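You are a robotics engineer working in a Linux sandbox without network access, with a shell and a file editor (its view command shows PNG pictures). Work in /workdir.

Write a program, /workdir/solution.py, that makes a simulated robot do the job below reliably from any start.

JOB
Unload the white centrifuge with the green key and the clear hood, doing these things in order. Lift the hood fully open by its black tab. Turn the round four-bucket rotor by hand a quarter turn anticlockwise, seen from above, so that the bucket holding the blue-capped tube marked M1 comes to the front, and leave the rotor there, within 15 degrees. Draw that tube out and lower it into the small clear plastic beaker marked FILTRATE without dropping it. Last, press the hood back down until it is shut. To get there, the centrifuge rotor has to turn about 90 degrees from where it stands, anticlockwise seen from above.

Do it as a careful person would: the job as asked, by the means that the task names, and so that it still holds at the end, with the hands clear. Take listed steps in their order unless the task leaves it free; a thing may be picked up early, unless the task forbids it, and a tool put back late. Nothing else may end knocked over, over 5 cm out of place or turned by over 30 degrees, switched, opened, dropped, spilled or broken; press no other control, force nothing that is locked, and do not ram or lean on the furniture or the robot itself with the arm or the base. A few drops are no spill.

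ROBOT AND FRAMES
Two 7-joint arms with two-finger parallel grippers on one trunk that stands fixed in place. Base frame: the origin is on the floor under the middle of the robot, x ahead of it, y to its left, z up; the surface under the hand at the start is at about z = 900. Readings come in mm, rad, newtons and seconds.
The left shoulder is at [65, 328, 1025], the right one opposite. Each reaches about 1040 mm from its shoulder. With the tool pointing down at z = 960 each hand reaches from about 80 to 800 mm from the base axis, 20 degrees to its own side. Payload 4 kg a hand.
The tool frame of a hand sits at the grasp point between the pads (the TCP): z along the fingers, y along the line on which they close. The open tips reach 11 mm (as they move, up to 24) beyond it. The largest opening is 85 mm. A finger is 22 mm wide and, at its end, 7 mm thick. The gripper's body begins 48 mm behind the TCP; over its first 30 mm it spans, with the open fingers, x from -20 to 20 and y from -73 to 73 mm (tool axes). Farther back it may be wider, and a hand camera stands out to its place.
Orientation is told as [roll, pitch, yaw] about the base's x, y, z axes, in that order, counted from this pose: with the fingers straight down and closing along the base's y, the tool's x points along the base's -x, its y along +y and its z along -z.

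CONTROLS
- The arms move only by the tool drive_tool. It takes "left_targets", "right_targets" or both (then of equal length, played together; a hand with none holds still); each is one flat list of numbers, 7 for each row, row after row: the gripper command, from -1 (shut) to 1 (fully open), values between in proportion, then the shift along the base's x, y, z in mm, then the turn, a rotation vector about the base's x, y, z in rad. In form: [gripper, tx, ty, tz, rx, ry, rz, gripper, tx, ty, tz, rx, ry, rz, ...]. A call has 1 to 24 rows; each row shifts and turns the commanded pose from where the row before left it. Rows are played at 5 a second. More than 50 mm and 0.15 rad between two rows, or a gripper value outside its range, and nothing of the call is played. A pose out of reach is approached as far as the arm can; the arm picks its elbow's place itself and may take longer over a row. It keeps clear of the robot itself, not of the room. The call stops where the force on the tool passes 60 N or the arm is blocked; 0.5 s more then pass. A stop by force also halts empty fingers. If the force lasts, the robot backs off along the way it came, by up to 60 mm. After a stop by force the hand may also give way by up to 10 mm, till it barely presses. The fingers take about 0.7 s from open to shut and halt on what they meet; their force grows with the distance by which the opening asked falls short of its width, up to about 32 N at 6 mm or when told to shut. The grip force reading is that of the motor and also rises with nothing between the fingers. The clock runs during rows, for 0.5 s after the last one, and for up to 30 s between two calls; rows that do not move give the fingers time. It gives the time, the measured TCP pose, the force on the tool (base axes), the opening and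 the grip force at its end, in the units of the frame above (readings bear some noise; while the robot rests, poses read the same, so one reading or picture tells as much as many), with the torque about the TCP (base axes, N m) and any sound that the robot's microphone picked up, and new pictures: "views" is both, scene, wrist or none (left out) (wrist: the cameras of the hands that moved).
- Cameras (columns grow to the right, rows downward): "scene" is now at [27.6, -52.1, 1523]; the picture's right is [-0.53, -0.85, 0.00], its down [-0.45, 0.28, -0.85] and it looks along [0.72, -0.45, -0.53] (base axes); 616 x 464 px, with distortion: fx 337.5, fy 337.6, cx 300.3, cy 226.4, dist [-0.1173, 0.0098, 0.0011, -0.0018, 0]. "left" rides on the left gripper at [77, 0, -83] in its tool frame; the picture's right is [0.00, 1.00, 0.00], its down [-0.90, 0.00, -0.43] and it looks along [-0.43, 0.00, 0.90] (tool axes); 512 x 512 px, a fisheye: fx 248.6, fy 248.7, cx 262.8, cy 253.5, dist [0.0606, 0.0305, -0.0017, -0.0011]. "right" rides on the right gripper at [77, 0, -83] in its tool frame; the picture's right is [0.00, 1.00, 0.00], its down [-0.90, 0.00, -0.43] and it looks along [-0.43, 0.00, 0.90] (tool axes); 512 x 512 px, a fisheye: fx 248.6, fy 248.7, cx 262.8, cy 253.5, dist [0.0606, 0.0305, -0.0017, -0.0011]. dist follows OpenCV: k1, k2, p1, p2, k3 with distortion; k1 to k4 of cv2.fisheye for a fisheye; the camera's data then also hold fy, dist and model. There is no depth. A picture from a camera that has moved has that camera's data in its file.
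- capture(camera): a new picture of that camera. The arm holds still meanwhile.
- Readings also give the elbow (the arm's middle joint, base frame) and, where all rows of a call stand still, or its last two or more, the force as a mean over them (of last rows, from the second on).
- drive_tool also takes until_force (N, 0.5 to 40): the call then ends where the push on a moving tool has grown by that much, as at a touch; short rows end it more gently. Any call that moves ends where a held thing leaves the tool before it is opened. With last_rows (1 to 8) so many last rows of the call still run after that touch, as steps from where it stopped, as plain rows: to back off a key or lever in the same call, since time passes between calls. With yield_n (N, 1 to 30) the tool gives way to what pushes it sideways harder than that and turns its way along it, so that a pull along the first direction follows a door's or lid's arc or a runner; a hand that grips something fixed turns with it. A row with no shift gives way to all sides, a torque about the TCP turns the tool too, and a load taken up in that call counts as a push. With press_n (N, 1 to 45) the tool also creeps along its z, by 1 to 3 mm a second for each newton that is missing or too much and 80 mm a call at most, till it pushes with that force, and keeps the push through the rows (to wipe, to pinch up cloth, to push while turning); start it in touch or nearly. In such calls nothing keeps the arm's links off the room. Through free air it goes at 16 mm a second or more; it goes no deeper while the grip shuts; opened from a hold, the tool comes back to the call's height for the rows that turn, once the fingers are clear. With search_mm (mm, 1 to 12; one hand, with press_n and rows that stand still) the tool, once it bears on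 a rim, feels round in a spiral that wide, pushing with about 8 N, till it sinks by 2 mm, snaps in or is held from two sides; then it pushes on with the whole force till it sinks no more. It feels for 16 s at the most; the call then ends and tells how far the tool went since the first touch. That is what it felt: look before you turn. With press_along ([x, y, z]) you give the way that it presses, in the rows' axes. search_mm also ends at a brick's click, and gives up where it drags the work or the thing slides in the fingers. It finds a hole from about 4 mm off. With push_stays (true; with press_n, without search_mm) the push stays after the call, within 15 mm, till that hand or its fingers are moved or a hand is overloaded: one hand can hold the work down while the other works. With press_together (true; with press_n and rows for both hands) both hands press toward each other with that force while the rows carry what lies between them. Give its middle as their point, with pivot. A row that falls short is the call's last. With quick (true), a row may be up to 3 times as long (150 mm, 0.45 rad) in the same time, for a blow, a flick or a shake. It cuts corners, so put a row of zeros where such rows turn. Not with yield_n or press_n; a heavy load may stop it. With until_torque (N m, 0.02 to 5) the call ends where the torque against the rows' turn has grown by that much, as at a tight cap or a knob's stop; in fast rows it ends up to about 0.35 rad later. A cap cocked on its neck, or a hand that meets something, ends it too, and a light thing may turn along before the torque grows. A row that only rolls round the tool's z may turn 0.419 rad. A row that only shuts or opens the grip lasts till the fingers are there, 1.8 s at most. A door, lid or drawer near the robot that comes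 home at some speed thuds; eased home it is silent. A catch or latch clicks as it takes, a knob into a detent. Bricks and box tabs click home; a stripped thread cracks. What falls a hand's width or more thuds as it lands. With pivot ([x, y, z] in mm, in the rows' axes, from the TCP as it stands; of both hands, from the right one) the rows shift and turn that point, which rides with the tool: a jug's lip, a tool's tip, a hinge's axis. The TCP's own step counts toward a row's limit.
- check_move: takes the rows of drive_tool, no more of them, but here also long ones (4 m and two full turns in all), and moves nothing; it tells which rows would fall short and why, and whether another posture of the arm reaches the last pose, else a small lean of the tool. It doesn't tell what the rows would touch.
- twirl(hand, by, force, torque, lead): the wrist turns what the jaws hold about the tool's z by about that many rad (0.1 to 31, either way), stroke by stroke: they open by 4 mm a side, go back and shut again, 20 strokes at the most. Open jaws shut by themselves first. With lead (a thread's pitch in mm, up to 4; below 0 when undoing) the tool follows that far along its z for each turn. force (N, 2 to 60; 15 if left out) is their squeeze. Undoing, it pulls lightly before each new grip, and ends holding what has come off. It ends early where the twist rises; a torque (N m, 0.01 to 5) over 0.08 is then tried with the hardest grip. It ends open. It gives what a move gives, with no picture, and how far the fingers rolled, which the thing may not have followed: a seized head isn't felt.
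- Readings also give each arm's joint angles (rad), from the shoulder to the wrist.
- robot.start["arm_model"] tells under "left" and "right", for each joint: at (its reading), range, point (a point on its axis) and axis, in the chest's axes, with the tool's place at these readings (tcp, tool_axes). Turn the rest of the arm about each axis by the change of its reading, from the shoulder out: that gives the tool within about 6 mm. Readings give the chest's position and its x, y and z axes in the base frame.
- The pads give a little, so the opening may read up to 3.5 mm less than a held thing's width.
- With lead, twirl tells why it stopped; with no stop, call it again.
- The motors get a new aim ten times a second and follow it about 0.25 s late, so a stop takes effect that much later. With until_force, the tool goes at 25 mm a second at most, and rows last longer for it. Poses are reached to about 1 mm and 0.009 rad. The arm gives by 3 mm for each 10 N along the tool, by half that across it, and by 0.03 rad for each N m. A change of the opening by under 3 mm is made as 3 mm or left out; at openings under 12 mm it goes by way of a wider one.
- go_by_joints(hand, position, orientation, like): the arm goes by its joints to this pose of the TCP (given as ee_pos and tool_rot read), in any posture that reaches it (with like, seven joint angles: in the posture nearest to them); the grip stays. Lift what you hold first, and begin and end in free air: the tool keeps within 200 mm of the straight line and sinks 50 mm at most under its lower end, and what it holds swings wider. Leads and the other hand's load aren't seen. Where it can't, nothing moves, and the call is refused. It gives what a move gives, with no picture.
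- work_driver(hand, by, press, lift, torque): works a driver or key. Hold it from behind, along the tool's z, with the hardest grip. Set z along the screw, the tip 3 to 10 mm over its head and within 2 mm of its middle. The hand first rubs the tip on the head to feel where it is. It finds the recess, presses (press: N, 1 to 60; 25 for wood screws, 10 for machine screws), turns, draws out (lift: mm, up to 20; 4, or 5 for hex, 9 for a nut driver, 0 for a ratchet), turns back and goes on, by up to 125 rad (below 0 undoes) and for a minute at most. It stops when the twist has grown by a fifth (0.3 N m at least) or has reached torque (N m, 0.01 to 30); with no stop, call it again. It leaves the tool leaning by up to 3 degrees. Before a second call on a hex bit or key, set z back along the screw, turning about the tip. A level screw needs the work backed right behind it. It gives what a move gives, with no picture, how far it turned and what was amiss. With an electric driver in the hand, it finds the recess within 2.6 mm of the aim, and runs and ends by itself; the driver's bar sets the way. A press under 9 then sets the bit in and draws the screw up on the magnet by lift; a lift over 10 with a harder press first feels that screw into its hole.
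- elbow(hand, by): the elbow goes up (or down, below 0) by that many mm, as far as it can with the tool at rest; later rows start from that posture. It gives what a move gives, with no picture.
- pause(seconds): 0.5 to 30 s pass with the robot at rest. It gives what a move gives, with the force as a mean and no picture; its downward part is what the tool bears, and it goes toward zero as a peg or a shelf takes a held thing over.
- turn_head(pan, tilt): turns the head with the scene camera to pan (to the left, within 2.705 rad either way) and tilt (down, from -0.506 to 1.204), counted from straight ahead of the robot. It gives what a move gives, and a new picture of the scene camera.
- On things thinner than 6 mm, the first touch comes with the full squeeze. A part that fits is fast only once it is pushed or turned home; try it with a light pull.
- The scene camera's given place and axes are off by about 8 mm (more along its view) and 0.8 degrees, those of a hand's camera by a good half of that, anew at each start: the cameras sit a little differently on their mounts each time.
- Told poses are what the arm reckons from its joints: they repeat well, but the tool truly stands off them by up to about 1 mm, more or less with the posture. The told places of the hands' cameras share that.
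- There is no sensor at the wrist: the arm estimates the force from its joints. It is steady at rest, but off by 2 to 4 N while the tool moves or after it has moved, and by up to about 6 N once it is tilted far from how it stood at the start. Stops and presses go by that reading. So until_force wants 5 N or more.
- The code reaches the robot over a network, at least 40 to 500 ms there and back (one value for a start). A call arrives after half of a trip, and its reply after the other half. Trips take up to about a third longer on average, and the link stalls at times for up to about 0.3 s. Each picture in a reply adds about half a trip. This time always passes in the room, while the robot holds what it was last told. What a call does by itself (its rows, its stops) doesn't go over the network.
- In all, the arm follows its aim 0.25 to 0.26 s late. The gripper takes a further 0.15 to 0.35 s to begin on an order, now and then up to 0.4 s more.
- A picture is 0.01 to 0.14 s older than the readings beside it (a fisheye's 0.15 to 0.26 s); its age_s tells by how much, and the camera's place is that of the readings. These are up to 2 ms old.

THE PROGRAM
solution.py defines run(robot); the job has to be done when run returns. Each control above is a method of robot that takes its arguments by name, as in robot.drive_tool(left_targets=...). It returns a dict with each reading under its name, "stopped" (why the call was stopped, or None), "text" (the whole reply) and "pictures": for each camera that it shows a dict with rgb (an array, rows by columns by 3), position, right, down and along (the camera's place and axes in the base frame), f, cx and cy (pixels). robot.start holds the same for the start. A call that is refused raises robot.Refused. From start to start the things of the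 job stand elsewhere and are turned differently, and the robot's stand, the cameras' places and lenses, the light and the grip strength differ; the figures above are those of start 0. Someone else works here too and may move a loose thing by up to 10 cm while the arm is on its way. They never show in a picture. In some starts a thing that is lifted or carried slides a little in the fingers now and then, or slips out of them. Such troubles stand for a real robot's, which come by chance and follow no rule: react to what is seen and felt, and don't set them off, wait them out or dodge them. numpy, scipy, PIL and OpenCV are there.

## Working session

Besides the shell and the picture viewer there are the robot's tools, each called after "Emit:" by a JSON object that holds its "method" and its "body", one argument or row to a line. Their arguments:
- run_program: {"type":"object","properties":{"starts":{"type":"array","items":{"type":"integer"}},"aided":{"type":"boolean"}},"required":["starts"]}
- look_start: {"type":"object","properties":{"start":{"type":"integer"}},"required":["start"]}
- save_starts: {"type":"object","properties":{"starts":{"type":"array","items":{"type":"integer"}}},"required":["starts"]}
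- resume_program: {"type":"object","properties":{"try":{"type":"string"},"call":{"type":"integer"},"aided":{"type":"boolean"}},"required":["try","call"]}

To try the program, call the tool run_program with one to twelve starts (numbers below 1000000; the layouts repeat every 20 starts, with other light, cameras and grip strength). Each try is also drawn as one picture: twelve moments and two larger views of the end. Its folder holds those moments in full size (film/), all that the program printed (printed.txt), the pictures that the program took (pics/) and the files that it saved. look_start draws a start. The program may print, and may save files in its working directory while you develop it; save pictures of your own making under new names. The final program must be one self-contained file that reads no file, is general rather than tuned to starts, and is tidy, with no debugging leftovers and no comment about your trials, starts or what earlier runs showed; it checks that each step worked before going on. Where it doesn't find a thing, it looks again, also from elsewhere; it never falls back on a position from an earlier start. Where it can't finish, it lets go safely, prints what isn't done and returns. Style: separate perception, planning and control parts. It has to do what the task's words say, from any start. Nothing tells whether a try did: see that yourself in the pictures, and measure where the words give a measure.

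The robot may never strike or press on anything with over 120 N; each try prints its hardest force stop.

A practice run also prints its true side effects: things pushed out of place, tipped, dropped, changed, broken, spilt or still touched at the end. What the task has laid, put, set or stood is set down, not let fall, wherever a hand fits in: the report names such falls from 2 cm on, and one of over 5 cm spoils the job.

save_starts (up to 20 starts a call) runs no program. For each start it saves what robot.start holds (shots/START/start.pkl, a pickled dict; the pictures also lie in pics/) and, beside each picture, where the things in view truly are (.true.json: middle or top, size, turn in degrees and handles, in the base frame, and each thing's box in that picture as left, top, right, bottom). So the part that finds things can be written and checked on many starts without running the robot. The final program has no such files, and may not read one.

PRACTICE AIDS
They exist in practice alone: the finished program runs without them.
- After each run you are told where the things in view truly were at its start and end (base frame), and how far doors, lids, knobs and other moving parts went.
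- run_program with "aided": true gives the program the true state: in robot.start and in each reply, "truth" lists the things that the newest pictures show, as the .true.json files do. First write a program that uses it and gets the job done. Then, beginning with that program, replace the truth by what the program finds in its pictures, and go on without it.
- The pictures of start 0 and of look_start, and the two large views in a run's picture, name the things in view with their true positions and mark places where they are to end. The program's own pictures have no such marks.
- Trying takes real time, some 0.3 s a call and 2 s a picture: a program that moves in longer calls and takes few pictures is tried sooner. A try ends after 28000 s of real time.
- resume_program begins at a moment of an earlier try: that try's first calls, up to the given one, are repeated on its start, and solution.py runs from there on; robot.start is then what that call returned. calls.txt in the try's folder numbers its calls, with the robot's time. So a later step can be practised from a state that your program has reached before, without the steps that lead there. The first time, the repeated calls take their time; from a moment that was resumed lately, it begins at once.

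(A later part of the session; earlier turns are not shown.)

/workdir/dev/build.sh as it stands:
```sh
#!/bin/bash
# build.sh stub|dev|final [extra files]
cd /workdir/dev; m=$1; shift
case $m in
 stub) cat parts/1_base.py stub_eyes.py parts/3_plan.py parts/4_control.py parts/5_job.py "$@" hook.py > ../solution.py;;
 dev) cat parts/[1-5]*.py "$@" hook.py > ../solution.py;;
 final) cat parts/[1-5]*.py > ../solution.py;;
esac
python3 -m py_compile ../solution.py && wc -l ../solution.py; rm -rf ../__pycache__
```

```bash
cd /workdir/dev; cat parts/4_control.py parts/5_job.py
```

```text
# =====================================================================================
# Control
# =====================================================================================

Pace = namedtuple("Pace", "step swing")  # mm and rad for each row
BRISK, STEADY, GENTLE = Pace(30.0, 0.10), Pace(12.0, 0.06), Pace(4.0, 0.04)
MOST_ROWS = 24


def pose_step(start, end):
    """The shift and the rotation vector from one pose to another."""
    return end.place - start.place, Rotation.from_matrix(end.axes @ start.axes.T).as_rotvec()


def sample_path(poses, pace):
    """One pose for each row along the path, with an eased start and end."""
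    steps = [pose_step(start, end) for start, end in zip(poses, poses[1:])]
    lengths = [max(np.linalg.norm(shift) / pace.step, np.linalg.norm(swing) / pace.swing, 1e-6)
               for shift, swing in steps]
    marks = np.concatenate([[0.0], np.cumsum(lengths)])
    rows = np.arange(math.ceil(marks[-1]) + 2)
    speeds = np.minimum(np.minimum(rows + 1, rows[::-1] + 1) / 3.0, 1.0)
    samples = []
    for mark in np.cumsum(speeds) / speeds.sum() * marks[-1]:
        leg = min(np.searchsorted(marks, mark) - 1, len(steps) - 1)
        share, (shift, swing) = (mark - marks[leg]) / lengths[leg], steps[leg]
        samples.append(Pose(poses[leg].place + share * shift,
                            Rotation.from_rotvec(share * swing).as_matrix() @ poses[leg].axes))
    return samples


class Arm:
    """Drives one arm and keeps track of the pose that it was last told."""

    def __init__(self, robot, side):
        self.robot, self.side = robot, side
        self.model = ArmModel(robot.start, side)
        self.reading = robot.start
        self.aim = self.pose
        self.opening = self.gap

    def read(self, name):
        return np.array(self.reading[f"{self.side}_{name}"], float)

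    @property
    def pose(self):
        axes = Rotation.from_euler("xyz", self.read("tool_rot")).as_matrix() @ FINGERS_DOWN
        return Pose(self.read("ee_pos"), axes)

    @property
    def gap(self):
        return float(self.read("finger_gap"))

    @property
    def force(self):
        return self.read("wrist_force")

    def play(self, steps, **options):
        grip = float(np.clip(2.0 * self.opening / FULL_OPENING - 1.0, -1.0, 1.0))
        rows = [float(value) for shift, swing in steps for value in (grip, *shift, *swing)]
        self.reading = self.robot.drive_tool(**{f"{self.side}_targets": rows}, **options)
        return not self.reading["stopped"]

    def follow(self, poses, pace, guard=None):
        """Moves through the poses. False if a touch of guard newtons, or more, stopped it."""
        samples = sample_path([self.aim, *poses], pace)
        samples.append(samples[-1])
        options = {} if guard is None else {"until_force": float(guard)}
        for calls_left in range(math.ceil(len(samples) / MOST_ROWS), 0, -1):
            count = math.ceil(len(samples) / calls_left)
            batch, samples = samples[:count], samples[count:]
            steps = [pose_step(start, end) for start, end in zip([self.aim, *batch], batch)]
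            if not self.play(steps, **options):
                self.aim = self.pose
                return False
            self.aim = batch[-1]
        return True

    def is_at(self, pose):
        shift, swing = pose_step(self.pose, pose)
        return np.linalg.norm(shift) < 2.5 and np.linalg.norm(swing) < 0.04

    def travel(self, *poses, pace=BRISK):
        """Moves through free air and makes sure that the hand gets there."""
        if not self.follow(poses, pace):
            raise Unfinished(f"the arm was stopped on its way: {self.reading['stopped']}")
        if not self.is_at(poses[-1]):
            self.settle()
        if not self.is_at(poses[-1]):
            self.aim = self.pose
            self.follow(poses[-1:], STEADY, guard=15.0)
        if not self.is_at(poses[-1]):
            self.aim = self.pose
            raise Unfinished("the arm falls short of a pose")

    def repose(self, pose):
        """Goes to the pose by the joints, ending with the elbow up. False if that is refused."""
        try:
            self.reading = self.robot.go_by_joints(
                hand=self.side, position=pose.place.tolist(), like=self.model.joints(pose).tolist(),
                orientation=Rotation.from_matrix(pose.axes @ FINGERS_DOWN).as_euler("xyz").tolist())
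        except self.robot.Refused:
            return False
        self.settle()
        self.aim = self.pose
        return self.is_at(pose)

    def unwind(self):
        """Takes out what the elbow and the wrist have drifted; the hand must be in free air."""
        drift = np.abs(self.read("joint angles") - self.model.joints(self.aim))
        if drift[2] > 0.6 or drift.max() > 1.2:
            self.repose(self.aim)

    def settle(self):
        self.reading = self.robot.pause(seconds=0.5)

    def set_opening(self, opening):
        self.opening = opening
        self.play([(np.zeros(3), np.zeros(3))])
        return self.gap

    def grasp(self, width, squeeze=FULL_OPENING):
        """Shuts the fingers by that much under the width; True if they hold such a width."""
        self.set_opening(max(width - squeeze, 0.0))
        return self.holds(width)

    def holds(self, width):
        return abs(self.gap - width) < 4.0 and self.read("grasp_force") > 5.0


# =====================================================================================
# The job
# =====================================================================================

ATTEMPTS = 3
TAB_WIDTH = TAB_BOX[1, 1] - TAB_BOX[0, 1]
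STOP_FORCE = 26.0  # resistance at the tab that marks the end of the hood's travel
STAYS_OPEN = 68.0  # let go, the hood may settle back to this angle
PRESS_FROM = 9.0
ROTOR_TOLERANCE = 4.0
CARRY_HEIGHT = 165.0  # of the tube's foot over the bench


def arc(pose_at, start, end):
    angles = np.linspace(start, end, math.ceil(abs(end - start) / 2.0) + 2)
    return [pose_at(angle) for angle in angles[1:]]


class Job:
    """The steps of the job, each with its own check."""

    def __init__(self, robot):
        self.robot = robot
        self.arms = {side: Arm(robot, side) for side in ("left", "right")}
        self.eyes = Eyes(robot, self.arms)
        self.arm = self.plan = self.beaker = None
        self.hood_angle = 0.0

    @property
    def centrifuge(self):
        return self.plan.centrifuge

    def look_from(self, *poses):
        self.arm.travel(*poses)
        return self.eyes.look(self.arm.side)

    # ---- finding things ----

    def find_centrifuge(self):
        rough = self.eyes.rough_centrifuge()
        self.arm = min(self.arms.values(),
                       key=lambda arm: np.linalg.norm(arm.model.shoulder - rough.place))
        self.plan = Planner(self.arm.model, rough)
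        self.take_posture()
        views = [self.look_from(self.plan.survey_pose(azimuth, height))
                 for azimuth, height in ((0.0, 400.0), (35.0, 360.0), (-35.0, 360.0))]
        self.plan.centrifuge = self.eyes.calibrate(views, rough)

    def take_posture(self):
        """Turns the camera on top and the elbow up, high over the front of the bench."""
        arm = self.arm
        arm.travel(arm.aim.shifted(UP * max(BENCH_HEIGHT + 310.0 - arm.aim.place[2], 0.0)))
        view = self.plan.survey_pose(0.0, 450.0)
        if not arm.repose(view):
            raise Unfinished("the arm finds no way into its working posture")

    def find_beaker(self):
        self.beaker = self.eyes.rough_beaker()
        self.look_from(self.plan.front_view(), self.plan.bench_view(self.beaker))
        self.return_to_front()

    def return_to_front(self):
        self.arm.travel(self.plan.front_view())
        self.arm.unwind()

    # ---- the hood ----

    def measure_hood(self):
        self.hood_angle = self.eyes.hood(self.look_from(self.plan.hood_view()), self.centrifuge)
        return self.hood_angle

    def pinch_tab(self, angle, pinch):
        pose = self.plan.tab_pose(angle, pinch)
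        if pose is None:
            raise Unfinished("the tab is out of reach")
        self.arm.opening = TAB_WIDTH + 18.0
        self.arm.travel(pose.backed(70.0, 25.0), pose.backed(28.0, 4.0))
        self.arm.follow([pose.backed(12.0), pose], GENTLE, guard=10.0)
        return self.arm.grasp(TAB_WIDTH)

    def repinch_tab(self, pinch, next_pinch):
        angle = self.plan.tab_angle(self.arm.pose, pinch)
        self.arm.set_opening(TAB_WIDTH + 10.0)
        self.arm.follow([self.plan.tab_pose(angle, next_pinch)], GENTLE, guard=10.0)
        return self.arm.grasp(TAB_WIDTH)

    def swing_tab(self, end, pinch):
        start = self.plan.tab_angle(self.arm.aim, pinch)
        path = arc(lambda angle: self.plan.tab_pose(angle, pinch), min(start, self.plan.tab_reach()), end)
        return self.arm.follow(path, STEADY) and self.arm.holds(TAB_WIDTH)

    def release_tab(self):
        self.arm.set_opening(TAB_WIDTH + 18.0)
        self.arm.travel(self.arm.aim.backed(20.0, 15.0), self.arm.aim.backed(90.0, 35.0), pace=STEADY)

    def push_to_stop(self, pose_at, angle, last, unloaded, force):
        """Opens the hood in small steps. Gives the angle told, and whether the stop was felt."""
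        while angle < last:
            angle = min(angle + 1.5, last)
            arrived = self.arm.follow([pose_at(angle)], GENTLE, guard=20.0)
            if not arrived or (unloaded - self.arm.force) @ self.centrifuge.axes[:, 0] > force:
                return angle, True
        return angle, False

    def lift_by_tab(self):
        """Lifts the hood as far as the hand can follow the tab. True if it got to its stop."""
        last = self.plan.tab_reach()
        if self.hood_angle < REGRIP_ANGLE:
            held = (self.pinch_tab(self.hood_angle, LOW_PINCH)
                    and self.swing_tab(REGRIP_ANGLE, LOW_PINCH)
                    and self.repinch_tab(LOW_PINCH, HIGH_PINCH))
        else:
            held = self.pinch_tab(min(self.hood_angle, last), HIGH_PINCH)
        unloaded, easy, stopped = self.arm.force, min(78.0, last - 3.0), False
        if held and self.swing_tab(easy, HIGH_PINCH):
            angle, stopped = self.push_to_stop(lambda each: self.plan.tab_pose(each, HIGH_PINCH),
                                               easy, last, unloaded, STOP_FORCE)
            reached = self.plan.tab_angle(self.arm.pose, HIGH_PINCH)
            stopped = self.arm.holds(TAB_WIDTH) and reached > (80.0 if stopped else 86.0)
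            if stopped:
                self.swing_tab(reached - 3.0, HIGH_PINCH)
        self.release_tab()
        return stopped

    def push_by_rim(self):
        """Pushes the hood the last degrees, where the tab has passed out of reach."""
        pose_at = self.plan.rim_push(self.hood_angle)
        start = pose_at(self.hood_angle)
        self.arm.opening = 0.0
        self.arm.travel(start.backed(90.0), start.backed(20.0))
        unloaded = self.arm.force
        self.arm.follow([start, *arc(pose_at, self.hood_angle, 78.0)], GENTLE)
        angle, stopped = self.push_to_stop(pose_at, 78.0, HOOD_TRAVEL + 2.0, unloaded, 1.15 * STOP_FORCE)
        self.arm.follow(arc(pose_at, angle, 70.0), GENTLE)
        self.arm.travel(self.arm.aim.backed(80.0))
        return stopped and angle > 82.0

    def open_hood(self):
        for _ in range(ATTEMPTS):
            at_stop = self.lift_by_tab()
            if not at_stop and self.measure_hood() > self.plan.tab_reach() - 12.0:
                at_stop = self.push_by_rim()
            if self.measure_hood() > STAYS_OPEN and at_stop:
                return
            self.return_to_front()
        raise Unfinished("the hood does not open fully")

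    def pull_into_reach(self):
        """Draws the open hood forward by its side wall until the tab can be reached."""
        pose_at = self.plan.wall_pinch(self.hood_angle)
        start = pose_at(self.hood_angle)
        self.arm.opening = 30.0
        self.arm.travel(start.backed(130.0), start.backed(35.0))
        self.arm.follow([start], GENTLE, guard=10.0)
        self.arm.set_opening(0.0)
        self.arm.follow(arc(pose_at, self.hood_angle, REGRIP_ANGLE + 5.0), STEADY)
        self.arm.set_opening(30.0)
        self.arm.travel(self.arm.aim.backed(110.0))

    def lower_by_tab(self):
        if self.hood_angle > REGRIP_ANGLE:
            held = (self.pinch_tab(self.hood_angle, HIGH_PINCH)
                    and self.swing_tab(REGRIP_ANGLE, HIGH_PINCH)
                    and self.repinch_tab(HIGH_PINCH, LOW_PINCH))
        else:
            held = self.pinch_tab(self.hood_angle, LOW_PINCH)
        held = held and self.swing_tab(PRESS_FROM, LOW_PINCH)
        self.release_tab()
        return held

    def press_shut(self):
        """Presses on the hood's top; True if it comes to rest at the height of the shut hood."""
        pose_at = self.plan.top_press()
        above = pose_at(PRESS_FROM + 8.0)
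        self.arm.opening = 0.0
        self.arm.travel(above.backed(50.0), above)
        touched = not self.arm.follow(arc(pose_at, PRESS_FROM + 8.0, -3.0), GENTLE, guard=18.0)
        height = (self.arm.pose.place - pose_at(0.0).place) @ UP
        self.arm.travel(self.arm.aim.backed(40.0))
        return touched and abs(height) < 4.0

    def shut_hood(self):
        for _ in range(ATTEMPTS):
            if self.measure_hood() > self.plan.tab_reach() - 2.0:
                self.pull_into_reach()
                self.measure_hood()
            lowered = self.hood_angle < PRESS_FROM + 4.0 or self.lower_by_tab()
            if lowered and self.press_shut():
                self.arm.opening = FULL_OPENING
                view = self.look_from(self.plan.front_view())
                if self.eyes.hood(view, self.centrifuge) < 1.5:
                    return
            self.return_to_front()
        raise Unfinished("the hood does not shut")

    # ---- the rotor ----

    def measure_rotor(self):
        self.arm.opening = FULL_OPENING
        self.return_to_front()
        view = self.eyes.look(self.arm.side)
        self.plan.centrifuge, angle = self.eyes.rotor(view, self.centrifuge)
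        return angle

    def turn_bucket(self, start, end):
        path = self.plan.rotor_stroke(start, end, self.hood_angle)
        self.arm.opening = BUCKET_WIDTH + 12.0
        self.arm.travel(path[0].backed(90.0), path[0].backed(25.0))
        held = self.arm.follow(path[:1], GENTLE, guard=10.0) and self.arm.grasp(BUCKET_WIDTH, 3.5)
        if held:
            self.arm.follow(path[1:], Pace(4.0, 0.06), guard=25.0)
        self.arm.set_opening(BUCKET_WIDTH + 12.0)
        self.arm.travel(self.arm.aim.backed(90.0), pace=STEADY)

    def turn_rotor(self):
        for _ in range(ATTEMPTS + 3):
            angle = self.measure_rotor()
            left = wrap(FRONT - angle)
            if abs(left) < ROTOR_TOLERANCE:
                self.bucket_angle = angle
                return
            self.turn_bucket(angle, angle + left / math.ceil(abs(left) / 52.0))
        raise Unfinished("the rotor does not come to the front")

    # ---- the tube ----

    def draw_tube(self):
        grasp, self.tilt = self.plan.cap_grasp(self.bucket_angle, self.hood_angle, self.beaker)
        self.arm.opening = CAP_WIDTH + 18.0
        self.arm.travel(grasp.backed(80.0), grasp.backed(28.0))
        if not (self.arm.follow([grasp], GENTLE, guard=10.0) and self.arm.grasp(CAP_WIDTH)):
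            raise Unfinished("no tube")
        self.arm.follow([grasp.shifted(UP * (CARRY_HEIGHT - TUBE_SEAT))], Pace(7.0, 0.04))
        if not self.arm.holds(CAP_WIDTH):
            raise Unfinished("tube lost")
        self.eyes.look(self.arm.side)

    def place_tube(self):
        azimuth = self.plan.beaker_azimuth(self.beaker, self.tilt)
        ahead = turn("z", azimuth)[:, 0]
        pose_at = lambda foot, back=0.0: corner_pose(
            self.beaker - back * ahead + UP * (foot + TUBE_LENGTH - CAP_DEPTH), azimuth, self.tilt)
        clear = self.arm.aim.shifted(-100.0 * self.centrifuge.axes[:, 0])
        self.look_from(clear, pose_at(CARRY_HEIGHT, 50.0))
        self.beaker = self.eyes.rough_beaker()
        self.look_from(pose_at(CARRY_HEIGHT - 30.0), pose_at(BEAKER_HEIGHT + 25.0))
        self.beaker = self.eyes.rough_beaker()
        if not self.arm.holds(CAP_WIDTH):
            raise Unfinished("tube lost")
        self.arm.follow([pose_at(BEAKER_HEIGHT + 10.0), pose_at(BEAKER_FLOOR - 6.0)], GENTLE, guard=7.0)
        self.arm.set_opening(CAP_WIDTH + 6.0)
        self.arm.travel(self.arm.aim.shifted(UP * 30.0), pace=GENTLE)
        self.look_from(pose_at(CARRY_HEIGHT, 50.0))
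        self.measure_rotor()


def run(robot):
    job = Job(robot)
    steps = [("find the centrifuge", job.find_centrifuge), ("find the beaker", job.find_beaker),
             ("open the hood", job.open_hood), ("turn the rotor", job.turn_rotor),
             ("draw the tube", job.draw_tube), ("lower the tube into the beaker", job.place_tube),
             ("shut the hood", job.shut_hood)]
    for index, (name, step) in enumerate(steps):
        try:
            step()
        except (Unfinished, robot.Refused) as trouble:
            print(f"Stopped: {trouble}. Not done: {', '.join(left for left, _ in steps[index:])}.")
            return
    print("Done.")
```

```bash
cd /workdir/dev; cat stub_eyes.py hook.py showlog.py lib.py
```

```text
TRUTH = {}
class Eyes:
    def __init__(self, robot, arms): self.robot = robot
    def look(self, side): return self.robot.capture(camera=side)
    def rough_centrifuge(self):
        a = TRUTH['centrifuge lid']['axis']; c = TRUTH['centrifuge rotor']['centre']
        return upright_frame([c[0], c[1], 900.0], math.degrees(math.atan2(a[1], a[0])) - 90)
    def calibrate(self, views, rough): return rough
    def rough_beaker(self): return np.array([*TRUTH['plastic beaker']['centre'][:2], 900.0])
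    def hood(self, view, c): return TRUTH['centrifuge lid']['now']
    def rotor(self, view, c): return c, 90 + TRUTH['centrifuge rotor']['now']




# ---- development hook ----
import json as _json, sys as _sys
try: TRUTH
except NameError: TRUTH = {}
class _Spy:
    def __init__(s, robot):
        s._r = robot; s.start = robot.start; s.Refused = robot.Refused; s.n = 0; s.log = open('log.jsonl', 'w'); s._t(robot.start); s.side = None
    def _t(s, r):
        for t in r.get('truth') or []:
            if t['name'] == 'centrifuge tube': continue
            TRUTH[t['name']] = t
        return [t for t in r.get('truth') or [] if t['name'] == 'centrifuge tube' and not (t['centre'][2] == 941 and 'tube rack' in TRUTH and math.dist(t['centre'][:2], TRUTH['tube rack']['centre'][:2]) < 80)]
    def __getattr__(s, name):
        def call(**kw):
            f = _sys._getframe(1); who = []
            while f:
                if type(f.f_locals.get('self')).__name__ == 'Job': who.append(f.f_code.co_name)
                f = f.f_back
            try: r = getattr(s._r, name)(**kw)
            except s.Refused as e:
                s.log.write(_json.dumps({'n': s.n, 'call': name, 'who': who, 'refused': str(e)}) + '\n'); s.log.flush(); raise
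            s.n += 1; tubes = s._t(r)
            side = kw.get('hand') or ('left' if 'left_targets' in kw else 'right' if 'right_targets' in kw else s.side); s.side = side
            e = {'n': s.n, 'call': name, 'who': who, 't': r.get('time_s'), 'stop': r.get('stopped'), 'cam': kw.get('camera'), 'side': side}
            for k in ('ee_pos', 'tool_rot', 'wrist_force', 'finger_gap', 'grasp_force', 'joint angles', 'elbow'): e[k] = r.get(f'{side}_{k}')
            e['extra'] = [l for l in r.get('text', '').split('\n') if not l.startswith(('left_', 'right_', 'chest', 'time_s', 'head pan', 'stopped'))]
            if TRUTH:
                e['lid'] = TRUTH.get('centrifuge lid', {}).get('now'); e['rotor'] = TRUTH.get('centrifuge rotor', {}).get('now'); e['axis'] = TRUTH.get('centrifuge rotor', {}).get('centre')
                e['beaker'] = TRUTH.get('plastic beaker', {}).get('centre'); e['tube'] = [(t['centre'], t.get('tilt')) for t in tubes]
            if name == 'capture': e['campos'] = r['pictures'][kw['camera']]['position'].tolist()
            s.log.write(_json.dumps(e) + '\n'); s.log.flush()
            return r
        return call
_run = run
def run(robot):
    _run(_Spy(robot))
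import sys,json,glob,numpy as np
np.set_printoptions(precision=2,suppress=True,linewidth=200)
d=sorted(glob.glob(f'/workdir/runs/{sys.argv[1]}*'))[-1]; pat=sys.argv[2] if len(sys.argv)>2 else ''
import re
for l in open(d+'/log.jsonl'):
    e=json.loads(l); who='<'.join(e['who'][:2])
    if not re.search(pat,'<'.join(e['who'])): continue
    if 'refused' in e: print(e); continue
    if e['call']=='capture': print(e['n'],'cap',e['cam'],e.get('lid'),e.get('tube')); continue
    print(e['n'],e['t'],e['call'][:5],who[:26],'F',np.round(e['wrist_force']).astype(int),'g',e['finger_gap'],'q',np.round(e['joint angles'],1),'lid',e.get('lid'),'rot',e.get('rotor'),(e['stop'] or '')[:50],e['extra'] or '')
import numpy as np, cv2, json, pickle, math
from scipy.spatial.transform import Rotation as Rot
np.set_printoptions(precision=2, suppress=True, linewidth=200)
R0 = np.diag([-1.0, 1.0, -1.0])
def rpy2R(r): return Rot.from_euler('xyz', r).as_matrix() @ R0
def R2rpy(R): return Rot.from_matrix(R @ R0).as_euler('xyz')
def Rz(a): return Rot.from_rotvec([0,0,a]).as_matrix()
def Ry(a): return Rot.from_rotvec([0,a,0]).as_matrix()
def Rx(a): return Rot.from_rotvec([a,0,0]).as_matrix()
def tool(az, tilt, roll=0.0):
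    """fingers lean by tilt from straight down toward azimuth az; roll 0: camera on top"""
    return Rz(az) @ Ry(-tilt) @ R0 @ Rz(np.pi + roll)
def rod(a, t):
    K = np.array([[0,-a[2],a[1]],[a[2],0,-a[0]],[-a[1],a[0],0]])
    return np.eye(3) + math.sin(t)*K + (1-math.cos(t))*K@K
class Kin:
    def __init__(s, start, hand):
        m = start['arm_model'][hand]
        c = np.array(start['chest position'])
        s.at = np.array(m['at']); s.rng = np.array(m['range'])
        s.pt = np.array(m['point']) + c; s.ax = np.array(m['axis']); s.ax /= np.linalg.norm(s.ax,axis=1)[:,None]
        s.tcp = np.array(m['tcp']) + c
        s.R = Rot.from_matrix(np.array(m['tool_axes']).T).as_matrix()
    def fk(s, q):
        R = np.eye(3); t = np.zeros(3); P=[]; A=[]
        for i in range(7):
            P.append(R@s.pt[i]+t); A.append(R@s.ax[i])
            Ri = rod(s.ax[i], q[i]-s.at[i])
            t = t + R@(s.pt[i]-Ri@s.pt[i]); R = R@Ri
        return R@s.tcp+t, R@s.R, np.array(P), np.array(A)
    def ik(s, p, R, q0, pref=None, it=100):
        q = np.array(q0,float)
        for k in range(it):
            tp,tR,P,A = s.fk(q)
            e = np.r_[(p-tp)/300, Rot.from_matrix(R@tR.T).as_rotvec()]
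            J = np.r_[np.cross(A, tp-P).T/300, A.T]
            Ji = J.T@np.linalg.inv(J@J.T+1e-3*np.eye(6))
            dq = Ji@e
            if pref is not None and k<it-20:
                g = np.zeros(7); g[2]=pref[2]-q[2]
                dq += (np.eye(7)-Ji@J)@g*0.5
            n = np.abs(dq).max()
            if n>0.3: dq*=0.3/n
            q = np.clip(q+dq, s.rng[:,0]+0.03, s.rng[:,1]-0.03)
            if n<1e-4: break
        tp,tR,P,A = s.fk(q)
        return q, np.linalg.norm(p-tp), Rot.from_matrix(R@tR.T).magnitude()
    def natural(s, p, R):
        w = p - 310*R[:,2] - s.pt[1]
        a = math.atan2(w[1], w[0]) * s.ax[0][2]
        return s.ik(p,R,[a,0.3,0,1.6,0,0.5,0],pref=np.zeros(7))
class Cam:
    def __init__(s, p):
        s.pos=np.array(p['position'],float); M=np.array([p['right'],p['down'],p['along']],float)
        u,_,v=np.linalg.svd(M); s.M=u@v
        s.f=p['f']; s.fy=p.get('fy',p['f']); s.cx=p['cx']; s.cy=p['cy']; s.d=np.array(p.get('dist',np.zeros(5)),float); s.model=p.get('model','radial'); s.rgb=p.get('rgb')
    def proj(s,X):
        X=np.asarray(X,float); c=(X-s.pos)@s.M.T
        if s.model=='fisheye':
            r=np.hypot(c[...,0],c[...,1])+1e-9; t=np.arctan2(r,c[...,2]); t2=t*t; k=s.d
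            td=t*(1+t2*(k[0]+t2*(k[1]+t2*(k[2]+t2*k[3]))))
            x=c[...,0]/r*td; y=c[...,1]/r*td
        else:
            x0=c[...,0]/c[...,2]; y0=c[...,1]/c[...,2]; r2=x0*x0+y0*y0; k=s.d
            g=1+r2*(k[0]+r2*(k[1]+r2*k[4]))
            x=x0*g+2*k[2]*x0*y0+k[3]*(r2+2*x0*x0); y=y0*g+k[2]*(r2+2*y0*y0)+2*k[3]*x0*y0
        return np.stack([s.f*x+s.cx,s.fy*y+s.cy],-1)
    def ray(s,uv):
        uv=np.asarray(uv,float); K=np.array([[s.f,0,s.cx],[0,s.fy,s.cy],[0,0,1]])
        if s.model=='fisheye':
            x=(uv[...,0]-s.cx)/s.f; y=(uv[...,1]-s.cy)/s.fy; td=np.hypot(x,y)+1e-9; t=td.copy(); k=s.d
            for _ in range(12):
                t2=t*t; t=td/(1+t2*(k[0]+t2*(k[1]+t2*(k[2]+t2*k[3]))))
            c=np.stack([x/td*np.sin(t),y/td*np.sin(t),np.cos(t)],-1)
        else:
            n=cv2.undistortPoints(uv.reshape(-1,1,2),K,s.d).reshape(uv.shape)
            c=np.concatenate([n,np.ones(n.shape[:-1]+(1,))],-1); c/=np.linalg.norm(c,axis=-1,keepdims=True)
        return c@s.M
    def atz(s,uv,z):
        d=s.ray(uv); return s.pos+d*((z-s.pos[2])/d[...,2])[...,None]
def loadcam(path):
    p=json.load(open(path+'.json')); p['rgb']=cv2.imread(path+'.png')[...,::-1].copy(); return Cam(p)
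def tri(cams,uvs):
    A=np.zeros((3,3)); b=np.zeros(3)
    for c,uv in zip(cams,uvs):
        d=c.ray(uv); P=np.eye(3)-np.outer(d,d); A+=P; b+=P@c.pos
    X=np.linalg.solve(A,b)
    return X,[float(np.linalg.norm(c.proj(X)-uv)) for c,uv in zip(cams,uvs)]
class Arm:
    def __init__(s, robot, hand):
        s.r=robot; s.h=hand; s.last=robot.start; s.g=1.0
        s.kin=Kin(robot.start if 'arm_model' in robot.start else pickle.load(open('/workdir/shots/0/start.pkl','rb')),hand)
        s.sync()
    def sync(s): s.cp=s.p.copy(); s.cR=s.R.copy()
    @property
    def p(s): return np.array(s.last[s.h+'_ee_pos'])
    @property
    def R(s): return rpy2R(s.last[s.h+'_tool_rot'])
    @property
    def q(s): return np.array(s.last[s.h+'_joint angles'])
    @property
    def F(s): return np.array(s.last[s.h+'_wrist_force'])
    def say(s,tag=''):
        l=s.last; print(tag,'t',l['time_s'],'p',s.p,'rpy',np.array(l[s.h+'_tool_rot']),'F',s.F,'M',l[s.h+'_moment'],'gap',l[s.h+'_finger_gap'],l[s.h+'_grasp_force'],'q',s.q,'stop',l['stopped'])
    def joints(s,p,R,like=None):
        if like is None: like=s.kin.natural(np.array(p,float),R)[0]
        s.last=s.r.go_by_joints(hand=s.h,position=[float(x) for x in p],orientation=[float(x) for x in R2rpy(R)],like=[float(x) for x in like]); s.sync()
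    def rows(s,poses,g,step=30,ang=0.1):
        out=[]; p0,Rp=s.p,s.R
        for p,R in poses:
            d=np.array(p)-p0; w=Rot.from_matrix(R@Rp.T).as_rotvec()
            n=max(1,int(math.ceil(max(np.linalg.norm(d)/step,np.linalg.norm(w)/ang))))
            out+=[[g,*(d/n),*(w/n)]]*n; p0,Rp=np.array(p),R
        return out
    def play(s,rows,**kw):
        for i in range(0,len(rows),24):
            s.last=s.r.drive_tool(**{s.h+'_targets':[float(x) for r in rows[i:i+24] for x in r]},**kw)
            if s.last['stopped']: break
        return s.last
    def path(s,poses,g=None,step=30,ang=0.1,**kw):
        if g is not None: s.g=g
        return s.play(s.rows(poses,s.g,step,ang),**kw)
    def go(s,p,R=None,**kw): return s.path([(np.array(p,float),s.R if R is None else R)],**kw)
    def grip(s,g,n=1): s.g=g; return s.play([[g,0,0,0,0,0,0]]*n)
    def cap(s,cam=None):
        r=s.r.capture(camera=cam or s.h); return Cam(r['pictures'][cam or s.h]), r
class Frame:
    def __init__(s,o,yaw): s.o=np.array([o[0],o[1],0.0]); s.yaw=yaw; s.R=Rz(yaw)
    def w(s,*p): return s.o+np.array(p[0] if len(p)==1 else p,float)@s.R.T
    def l(s,p): return (np.array(p,float)-s.o)@s.R
def truth(n):
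    L={}
    for c in ['scene','right','left']:
        for t in json.load(open(f'/workdir/shots/{n%20}/pics/000_{c}.true.json'))['things']:
            if t['name']=='centrifuge tube' and t['centre'][2]<1000: continue
            L[t['name']]=t
    a=L['centrifuge lid']['axis']
    return Frame(L['centrifuge rotor']['centre'],math.atan2(a[1],a[0])-np.pi/2),L
def look_pose(campos,target,roll=0.0):
    """tool pose whose camera sits at campos and looks at target, camera on top"""
    d=np.array(target,float)-campos; d/=np.linalg.norm(d)
    R=tool(math.atan2(d[1],d[0]),math.acos(-d[2]))
    R=R@Ry(0.445)
    return campos-R@np.array([77,0,-83.]),R
```

```bash
cd /workdir/dev; ./build.sh stub; ls /workdir/runs
```

```text
778 ../solution.py
002_start1
003_start0
004_start4
005_start4
006_start4
```

Emit:
{"method": "run_program", "body": {
  "starts": [4,3],
  "aided": true
}}

```text
start 4: the program ran to its end; ended at 210 s after 98 calls; force stops 0; side effects: none; picture: runs/008_start4/film.png
truly, at the start (base frame, mm): centrifuge lid middle [709.0, -525.0, 1047.0], turned to -0.0 degrees (shut 0.0, open 88.0); centrifuge rotor middle [711.0, -527.0, 996.0], turned to -0.0 degrees (shut 0.0, open 360.0); centrifuge tube middle [745.0, -493.0, 1031.0], turned 45.0 degrees; plastic beaker middle [281.0, -583.0, 935.0], turned 31.0 degrees; centrifuge start key middle [567.0, -468.0, 963.0], slid to -0.0 (shut 0.0, open 3.0); centrifuge tube middle [602.0, -233.0, 941.0], turned -141.0 degrees; centrifuge tube middle [634.0, -200.0, 941.0], turned -131.0 degrees; tube rack middle [651.0, -184.0, 915.0], turned -135.0 degrees; mud bench third unit top drawer middle [398.0, -468.0, 768.0], slid to 0.0 (shut 0.0, open 400.0); centrifuge tube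 middle [667.0, -168.0, 941.0], turned -133.0 degrees; centrifuge middle [686.0, -502.0, 968.0], turned -135.0 degrees
truly, at the end (base frame, mm): centrifuge lid middle [709.0, -525.0, 1047.0], turned to -0.0 degrees (shut 0.0, open 88.0); centrifuge rotor middle [711.0, -527.0, 996.0], turned to 88.1 degrees (shut 0.0, open 360.0); centrifuge tube middle [282.0, -581.0, 941.0], turned 160.0 degrees; plastic beaker middle [282.0, -582.0, 935.0], turned 32.0 degrees; centrifuge start key middle [567.0, -468.0, 963.0], slid to -0.0 (shut 0.0, open 3.0); centrifuge tube middle [602.0, -233.0, 941.0], turned -141.0 degrees; centrifuge tube middle [634.0, -200.0, 941.0], turned -131.0 degrees; centrifuge middle [686.0, -502.0, 968.0], turned -135.0 degrees; centrifuge tube middle [667.0, -168.0, 941.0], turned -133.0 degrees; tube rack middle [651.0, -184.0, 915.0], turned -135.0 degrees; water bath start key middle [836.0, -171.0, 959.0], slid to -0.0 (shut 0.0, open 3.0); mud bench third unit top drawer middle [398.0, -468.0, 768.0], slid to 0.0 (shut 0.0, open 400.0)
truly, parts that move: centrifuge lid turns from 0 (shut) to 88 (open) degrees: -0 at the start, -0 to 83.4 on the way, -0 at the end; centrifuge rotor turns from 0 (shut) to 360 (open) degrees: -0 at the start, -0.5 to 88.2 on the way, 88.1 at the end; centrifuge start key slides from 0 (shut) to 3 (open) mm: -0 at the start, -0 to -0 on the way, -0 at the end; mud bench third unit top drawer slides from 0 (shut) to 400 (open) mm: 0 at the start, 0 to 0 on the way, 0 at the end; water bath start key slides from 0 (shut) to 3 (open) mm: -0 at the start, -0 to -0 on the way, -0 at the end; filter vent valve turns from 0 (shut) to 90 (open) degrees: 90 at the start, 90 to 90 on the way, 90 at the end; water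 bath temp dial turns from 0 (shut) to 180 (open) degrees: 0 at the start, 0 to 0 on the way, 0 at the end; water bath hood turns from 0 (shut) to 88 (open) degrees: -0 at the start, -0 to -0 on the way, -0 at the end
Stopped: the hood does not shut. Not done: shut the hood.

start 3: the program ran to its end; ended at 258 s after 105 calls; force stops 0; side effects: none; picture: runs/008_start3/film.png
truly, at the start (base frame, mm): centrifuge lid middle [525.0, 709.0, 1047.0], turned to -0.0 degrees (shut 0.0, open 88.0); centrifuge rotor middle [527.0, 711.0, 996.0], turned to -0.0 degrees (shut 0.0, open 360.0); centrifuge tube middle [493.0, 745.0, 1031.0], turned 135.0 degrees; plastic beaker middle [577.0, 255.0, 935.0], turned -144.0 degrees; centrifuge start key middle [468.0, 567.0, 963.0], slid to -0.0 (shut 0.0, open 3.0); centrifuge tube middle [233.0, 602.0, 941.0], turned -51.0 degrees; mud bench third unit top drawer middle [468.0, 398.0, 768.0], slid to 0.0 (shut 0.0, open 400.0); centrifuge tube middle [200.0, 634.0, 941.0], turned -41.0 degrees; centrifuge middle [502.0, 686.0, 968.0], turned -45.0 degrees; tube rack middle [184.0, 651.0, 915.0], turned -45.0 degrees; centrifuge tube middle [168.0, 667.0, 941.0], turned -43.0 degrees
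truly, at the end (base frame, mm): centrifuge lid middle [525.0, 709.0, 1047.0], turned to -0.0 degrees (shut 0.0, open 88.0); centrifuge rotor middle [527.0, 711.0, 996.0], turned to 89.2 degrees (shut 0.0, open 360.0); centrifuge tube middle [579.0, 255.0, 941.0], turned -136.0 degrees; plastic beaker middle [578.0, 255.0, 935.0], turned -145.0 degrees; centrifuge start key middle [468.0, 567.0, 963.0], slid to -0.0 (shut 0.0, open 3.0); centrifuge tube middle [233.0, 602.0, 941.0], turned -51.0 degrees; centrifuge tube middle [200.0, 634.0, 941.0], turned -41.0 degrees; centrifuge tube middle [168.0, 667.0, 941.0], turned -43.0 degrees; centrifuge middle [502.0, 686.0, 968.0], turned -45.0 degrees; tube rack middle [184.0, 651.0, 915.0], turned -45.0 degrees; water bath start key middle [171.0, 836.0, 959.0], slid to -0.0 (shut 0.0, open 3.0); mud bench third unit top drawer middle [468.0, 398.0, 768.0], slid to 0.0 (shut 0.0, open 400.0)
truly, parts that move: centrifuge lid turns from 0 (shut) to 88 (open) degrees: -0 at the start, -0 to 83.5 on the way, -0 at the end; centrifuge rotor turns from 0 (shut) to 360 (open) degrees: -0 at the start, -0.9 to 89.9 on the way, 89.2 at the end; centrifuge start key slides from 0 (shut) to 3 (open) mm: -0 at the start, -0 to -0 on the way, -0 at the end; mud bench third unit top drawer slides from 0 (shut) to 400 (open) mm: 0 at the start, 0 to 0 on the way, 0 at the end; water bath start key slides from 0 (shut) to 3 (open) mm: -0 at the start, -0 to -0 on the way, -0 at the end; filter vent valve turns from 0 (shut) to 90 (open) degrees: 90 at the start, 90 to 90 on the way, 90 at the end; water bath temp dial turns from 0 (shut) to 180 (open) degrees: 0 at the start, 0 to 0 on the way, 0 at the end; water bath hood turns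 from 0 (shut) to 88 (open) degrees: -0 at the start, -0 to -0 on the way, -0 at the end
Stopped: the hood does not shut. Not done: shut the hood.
```

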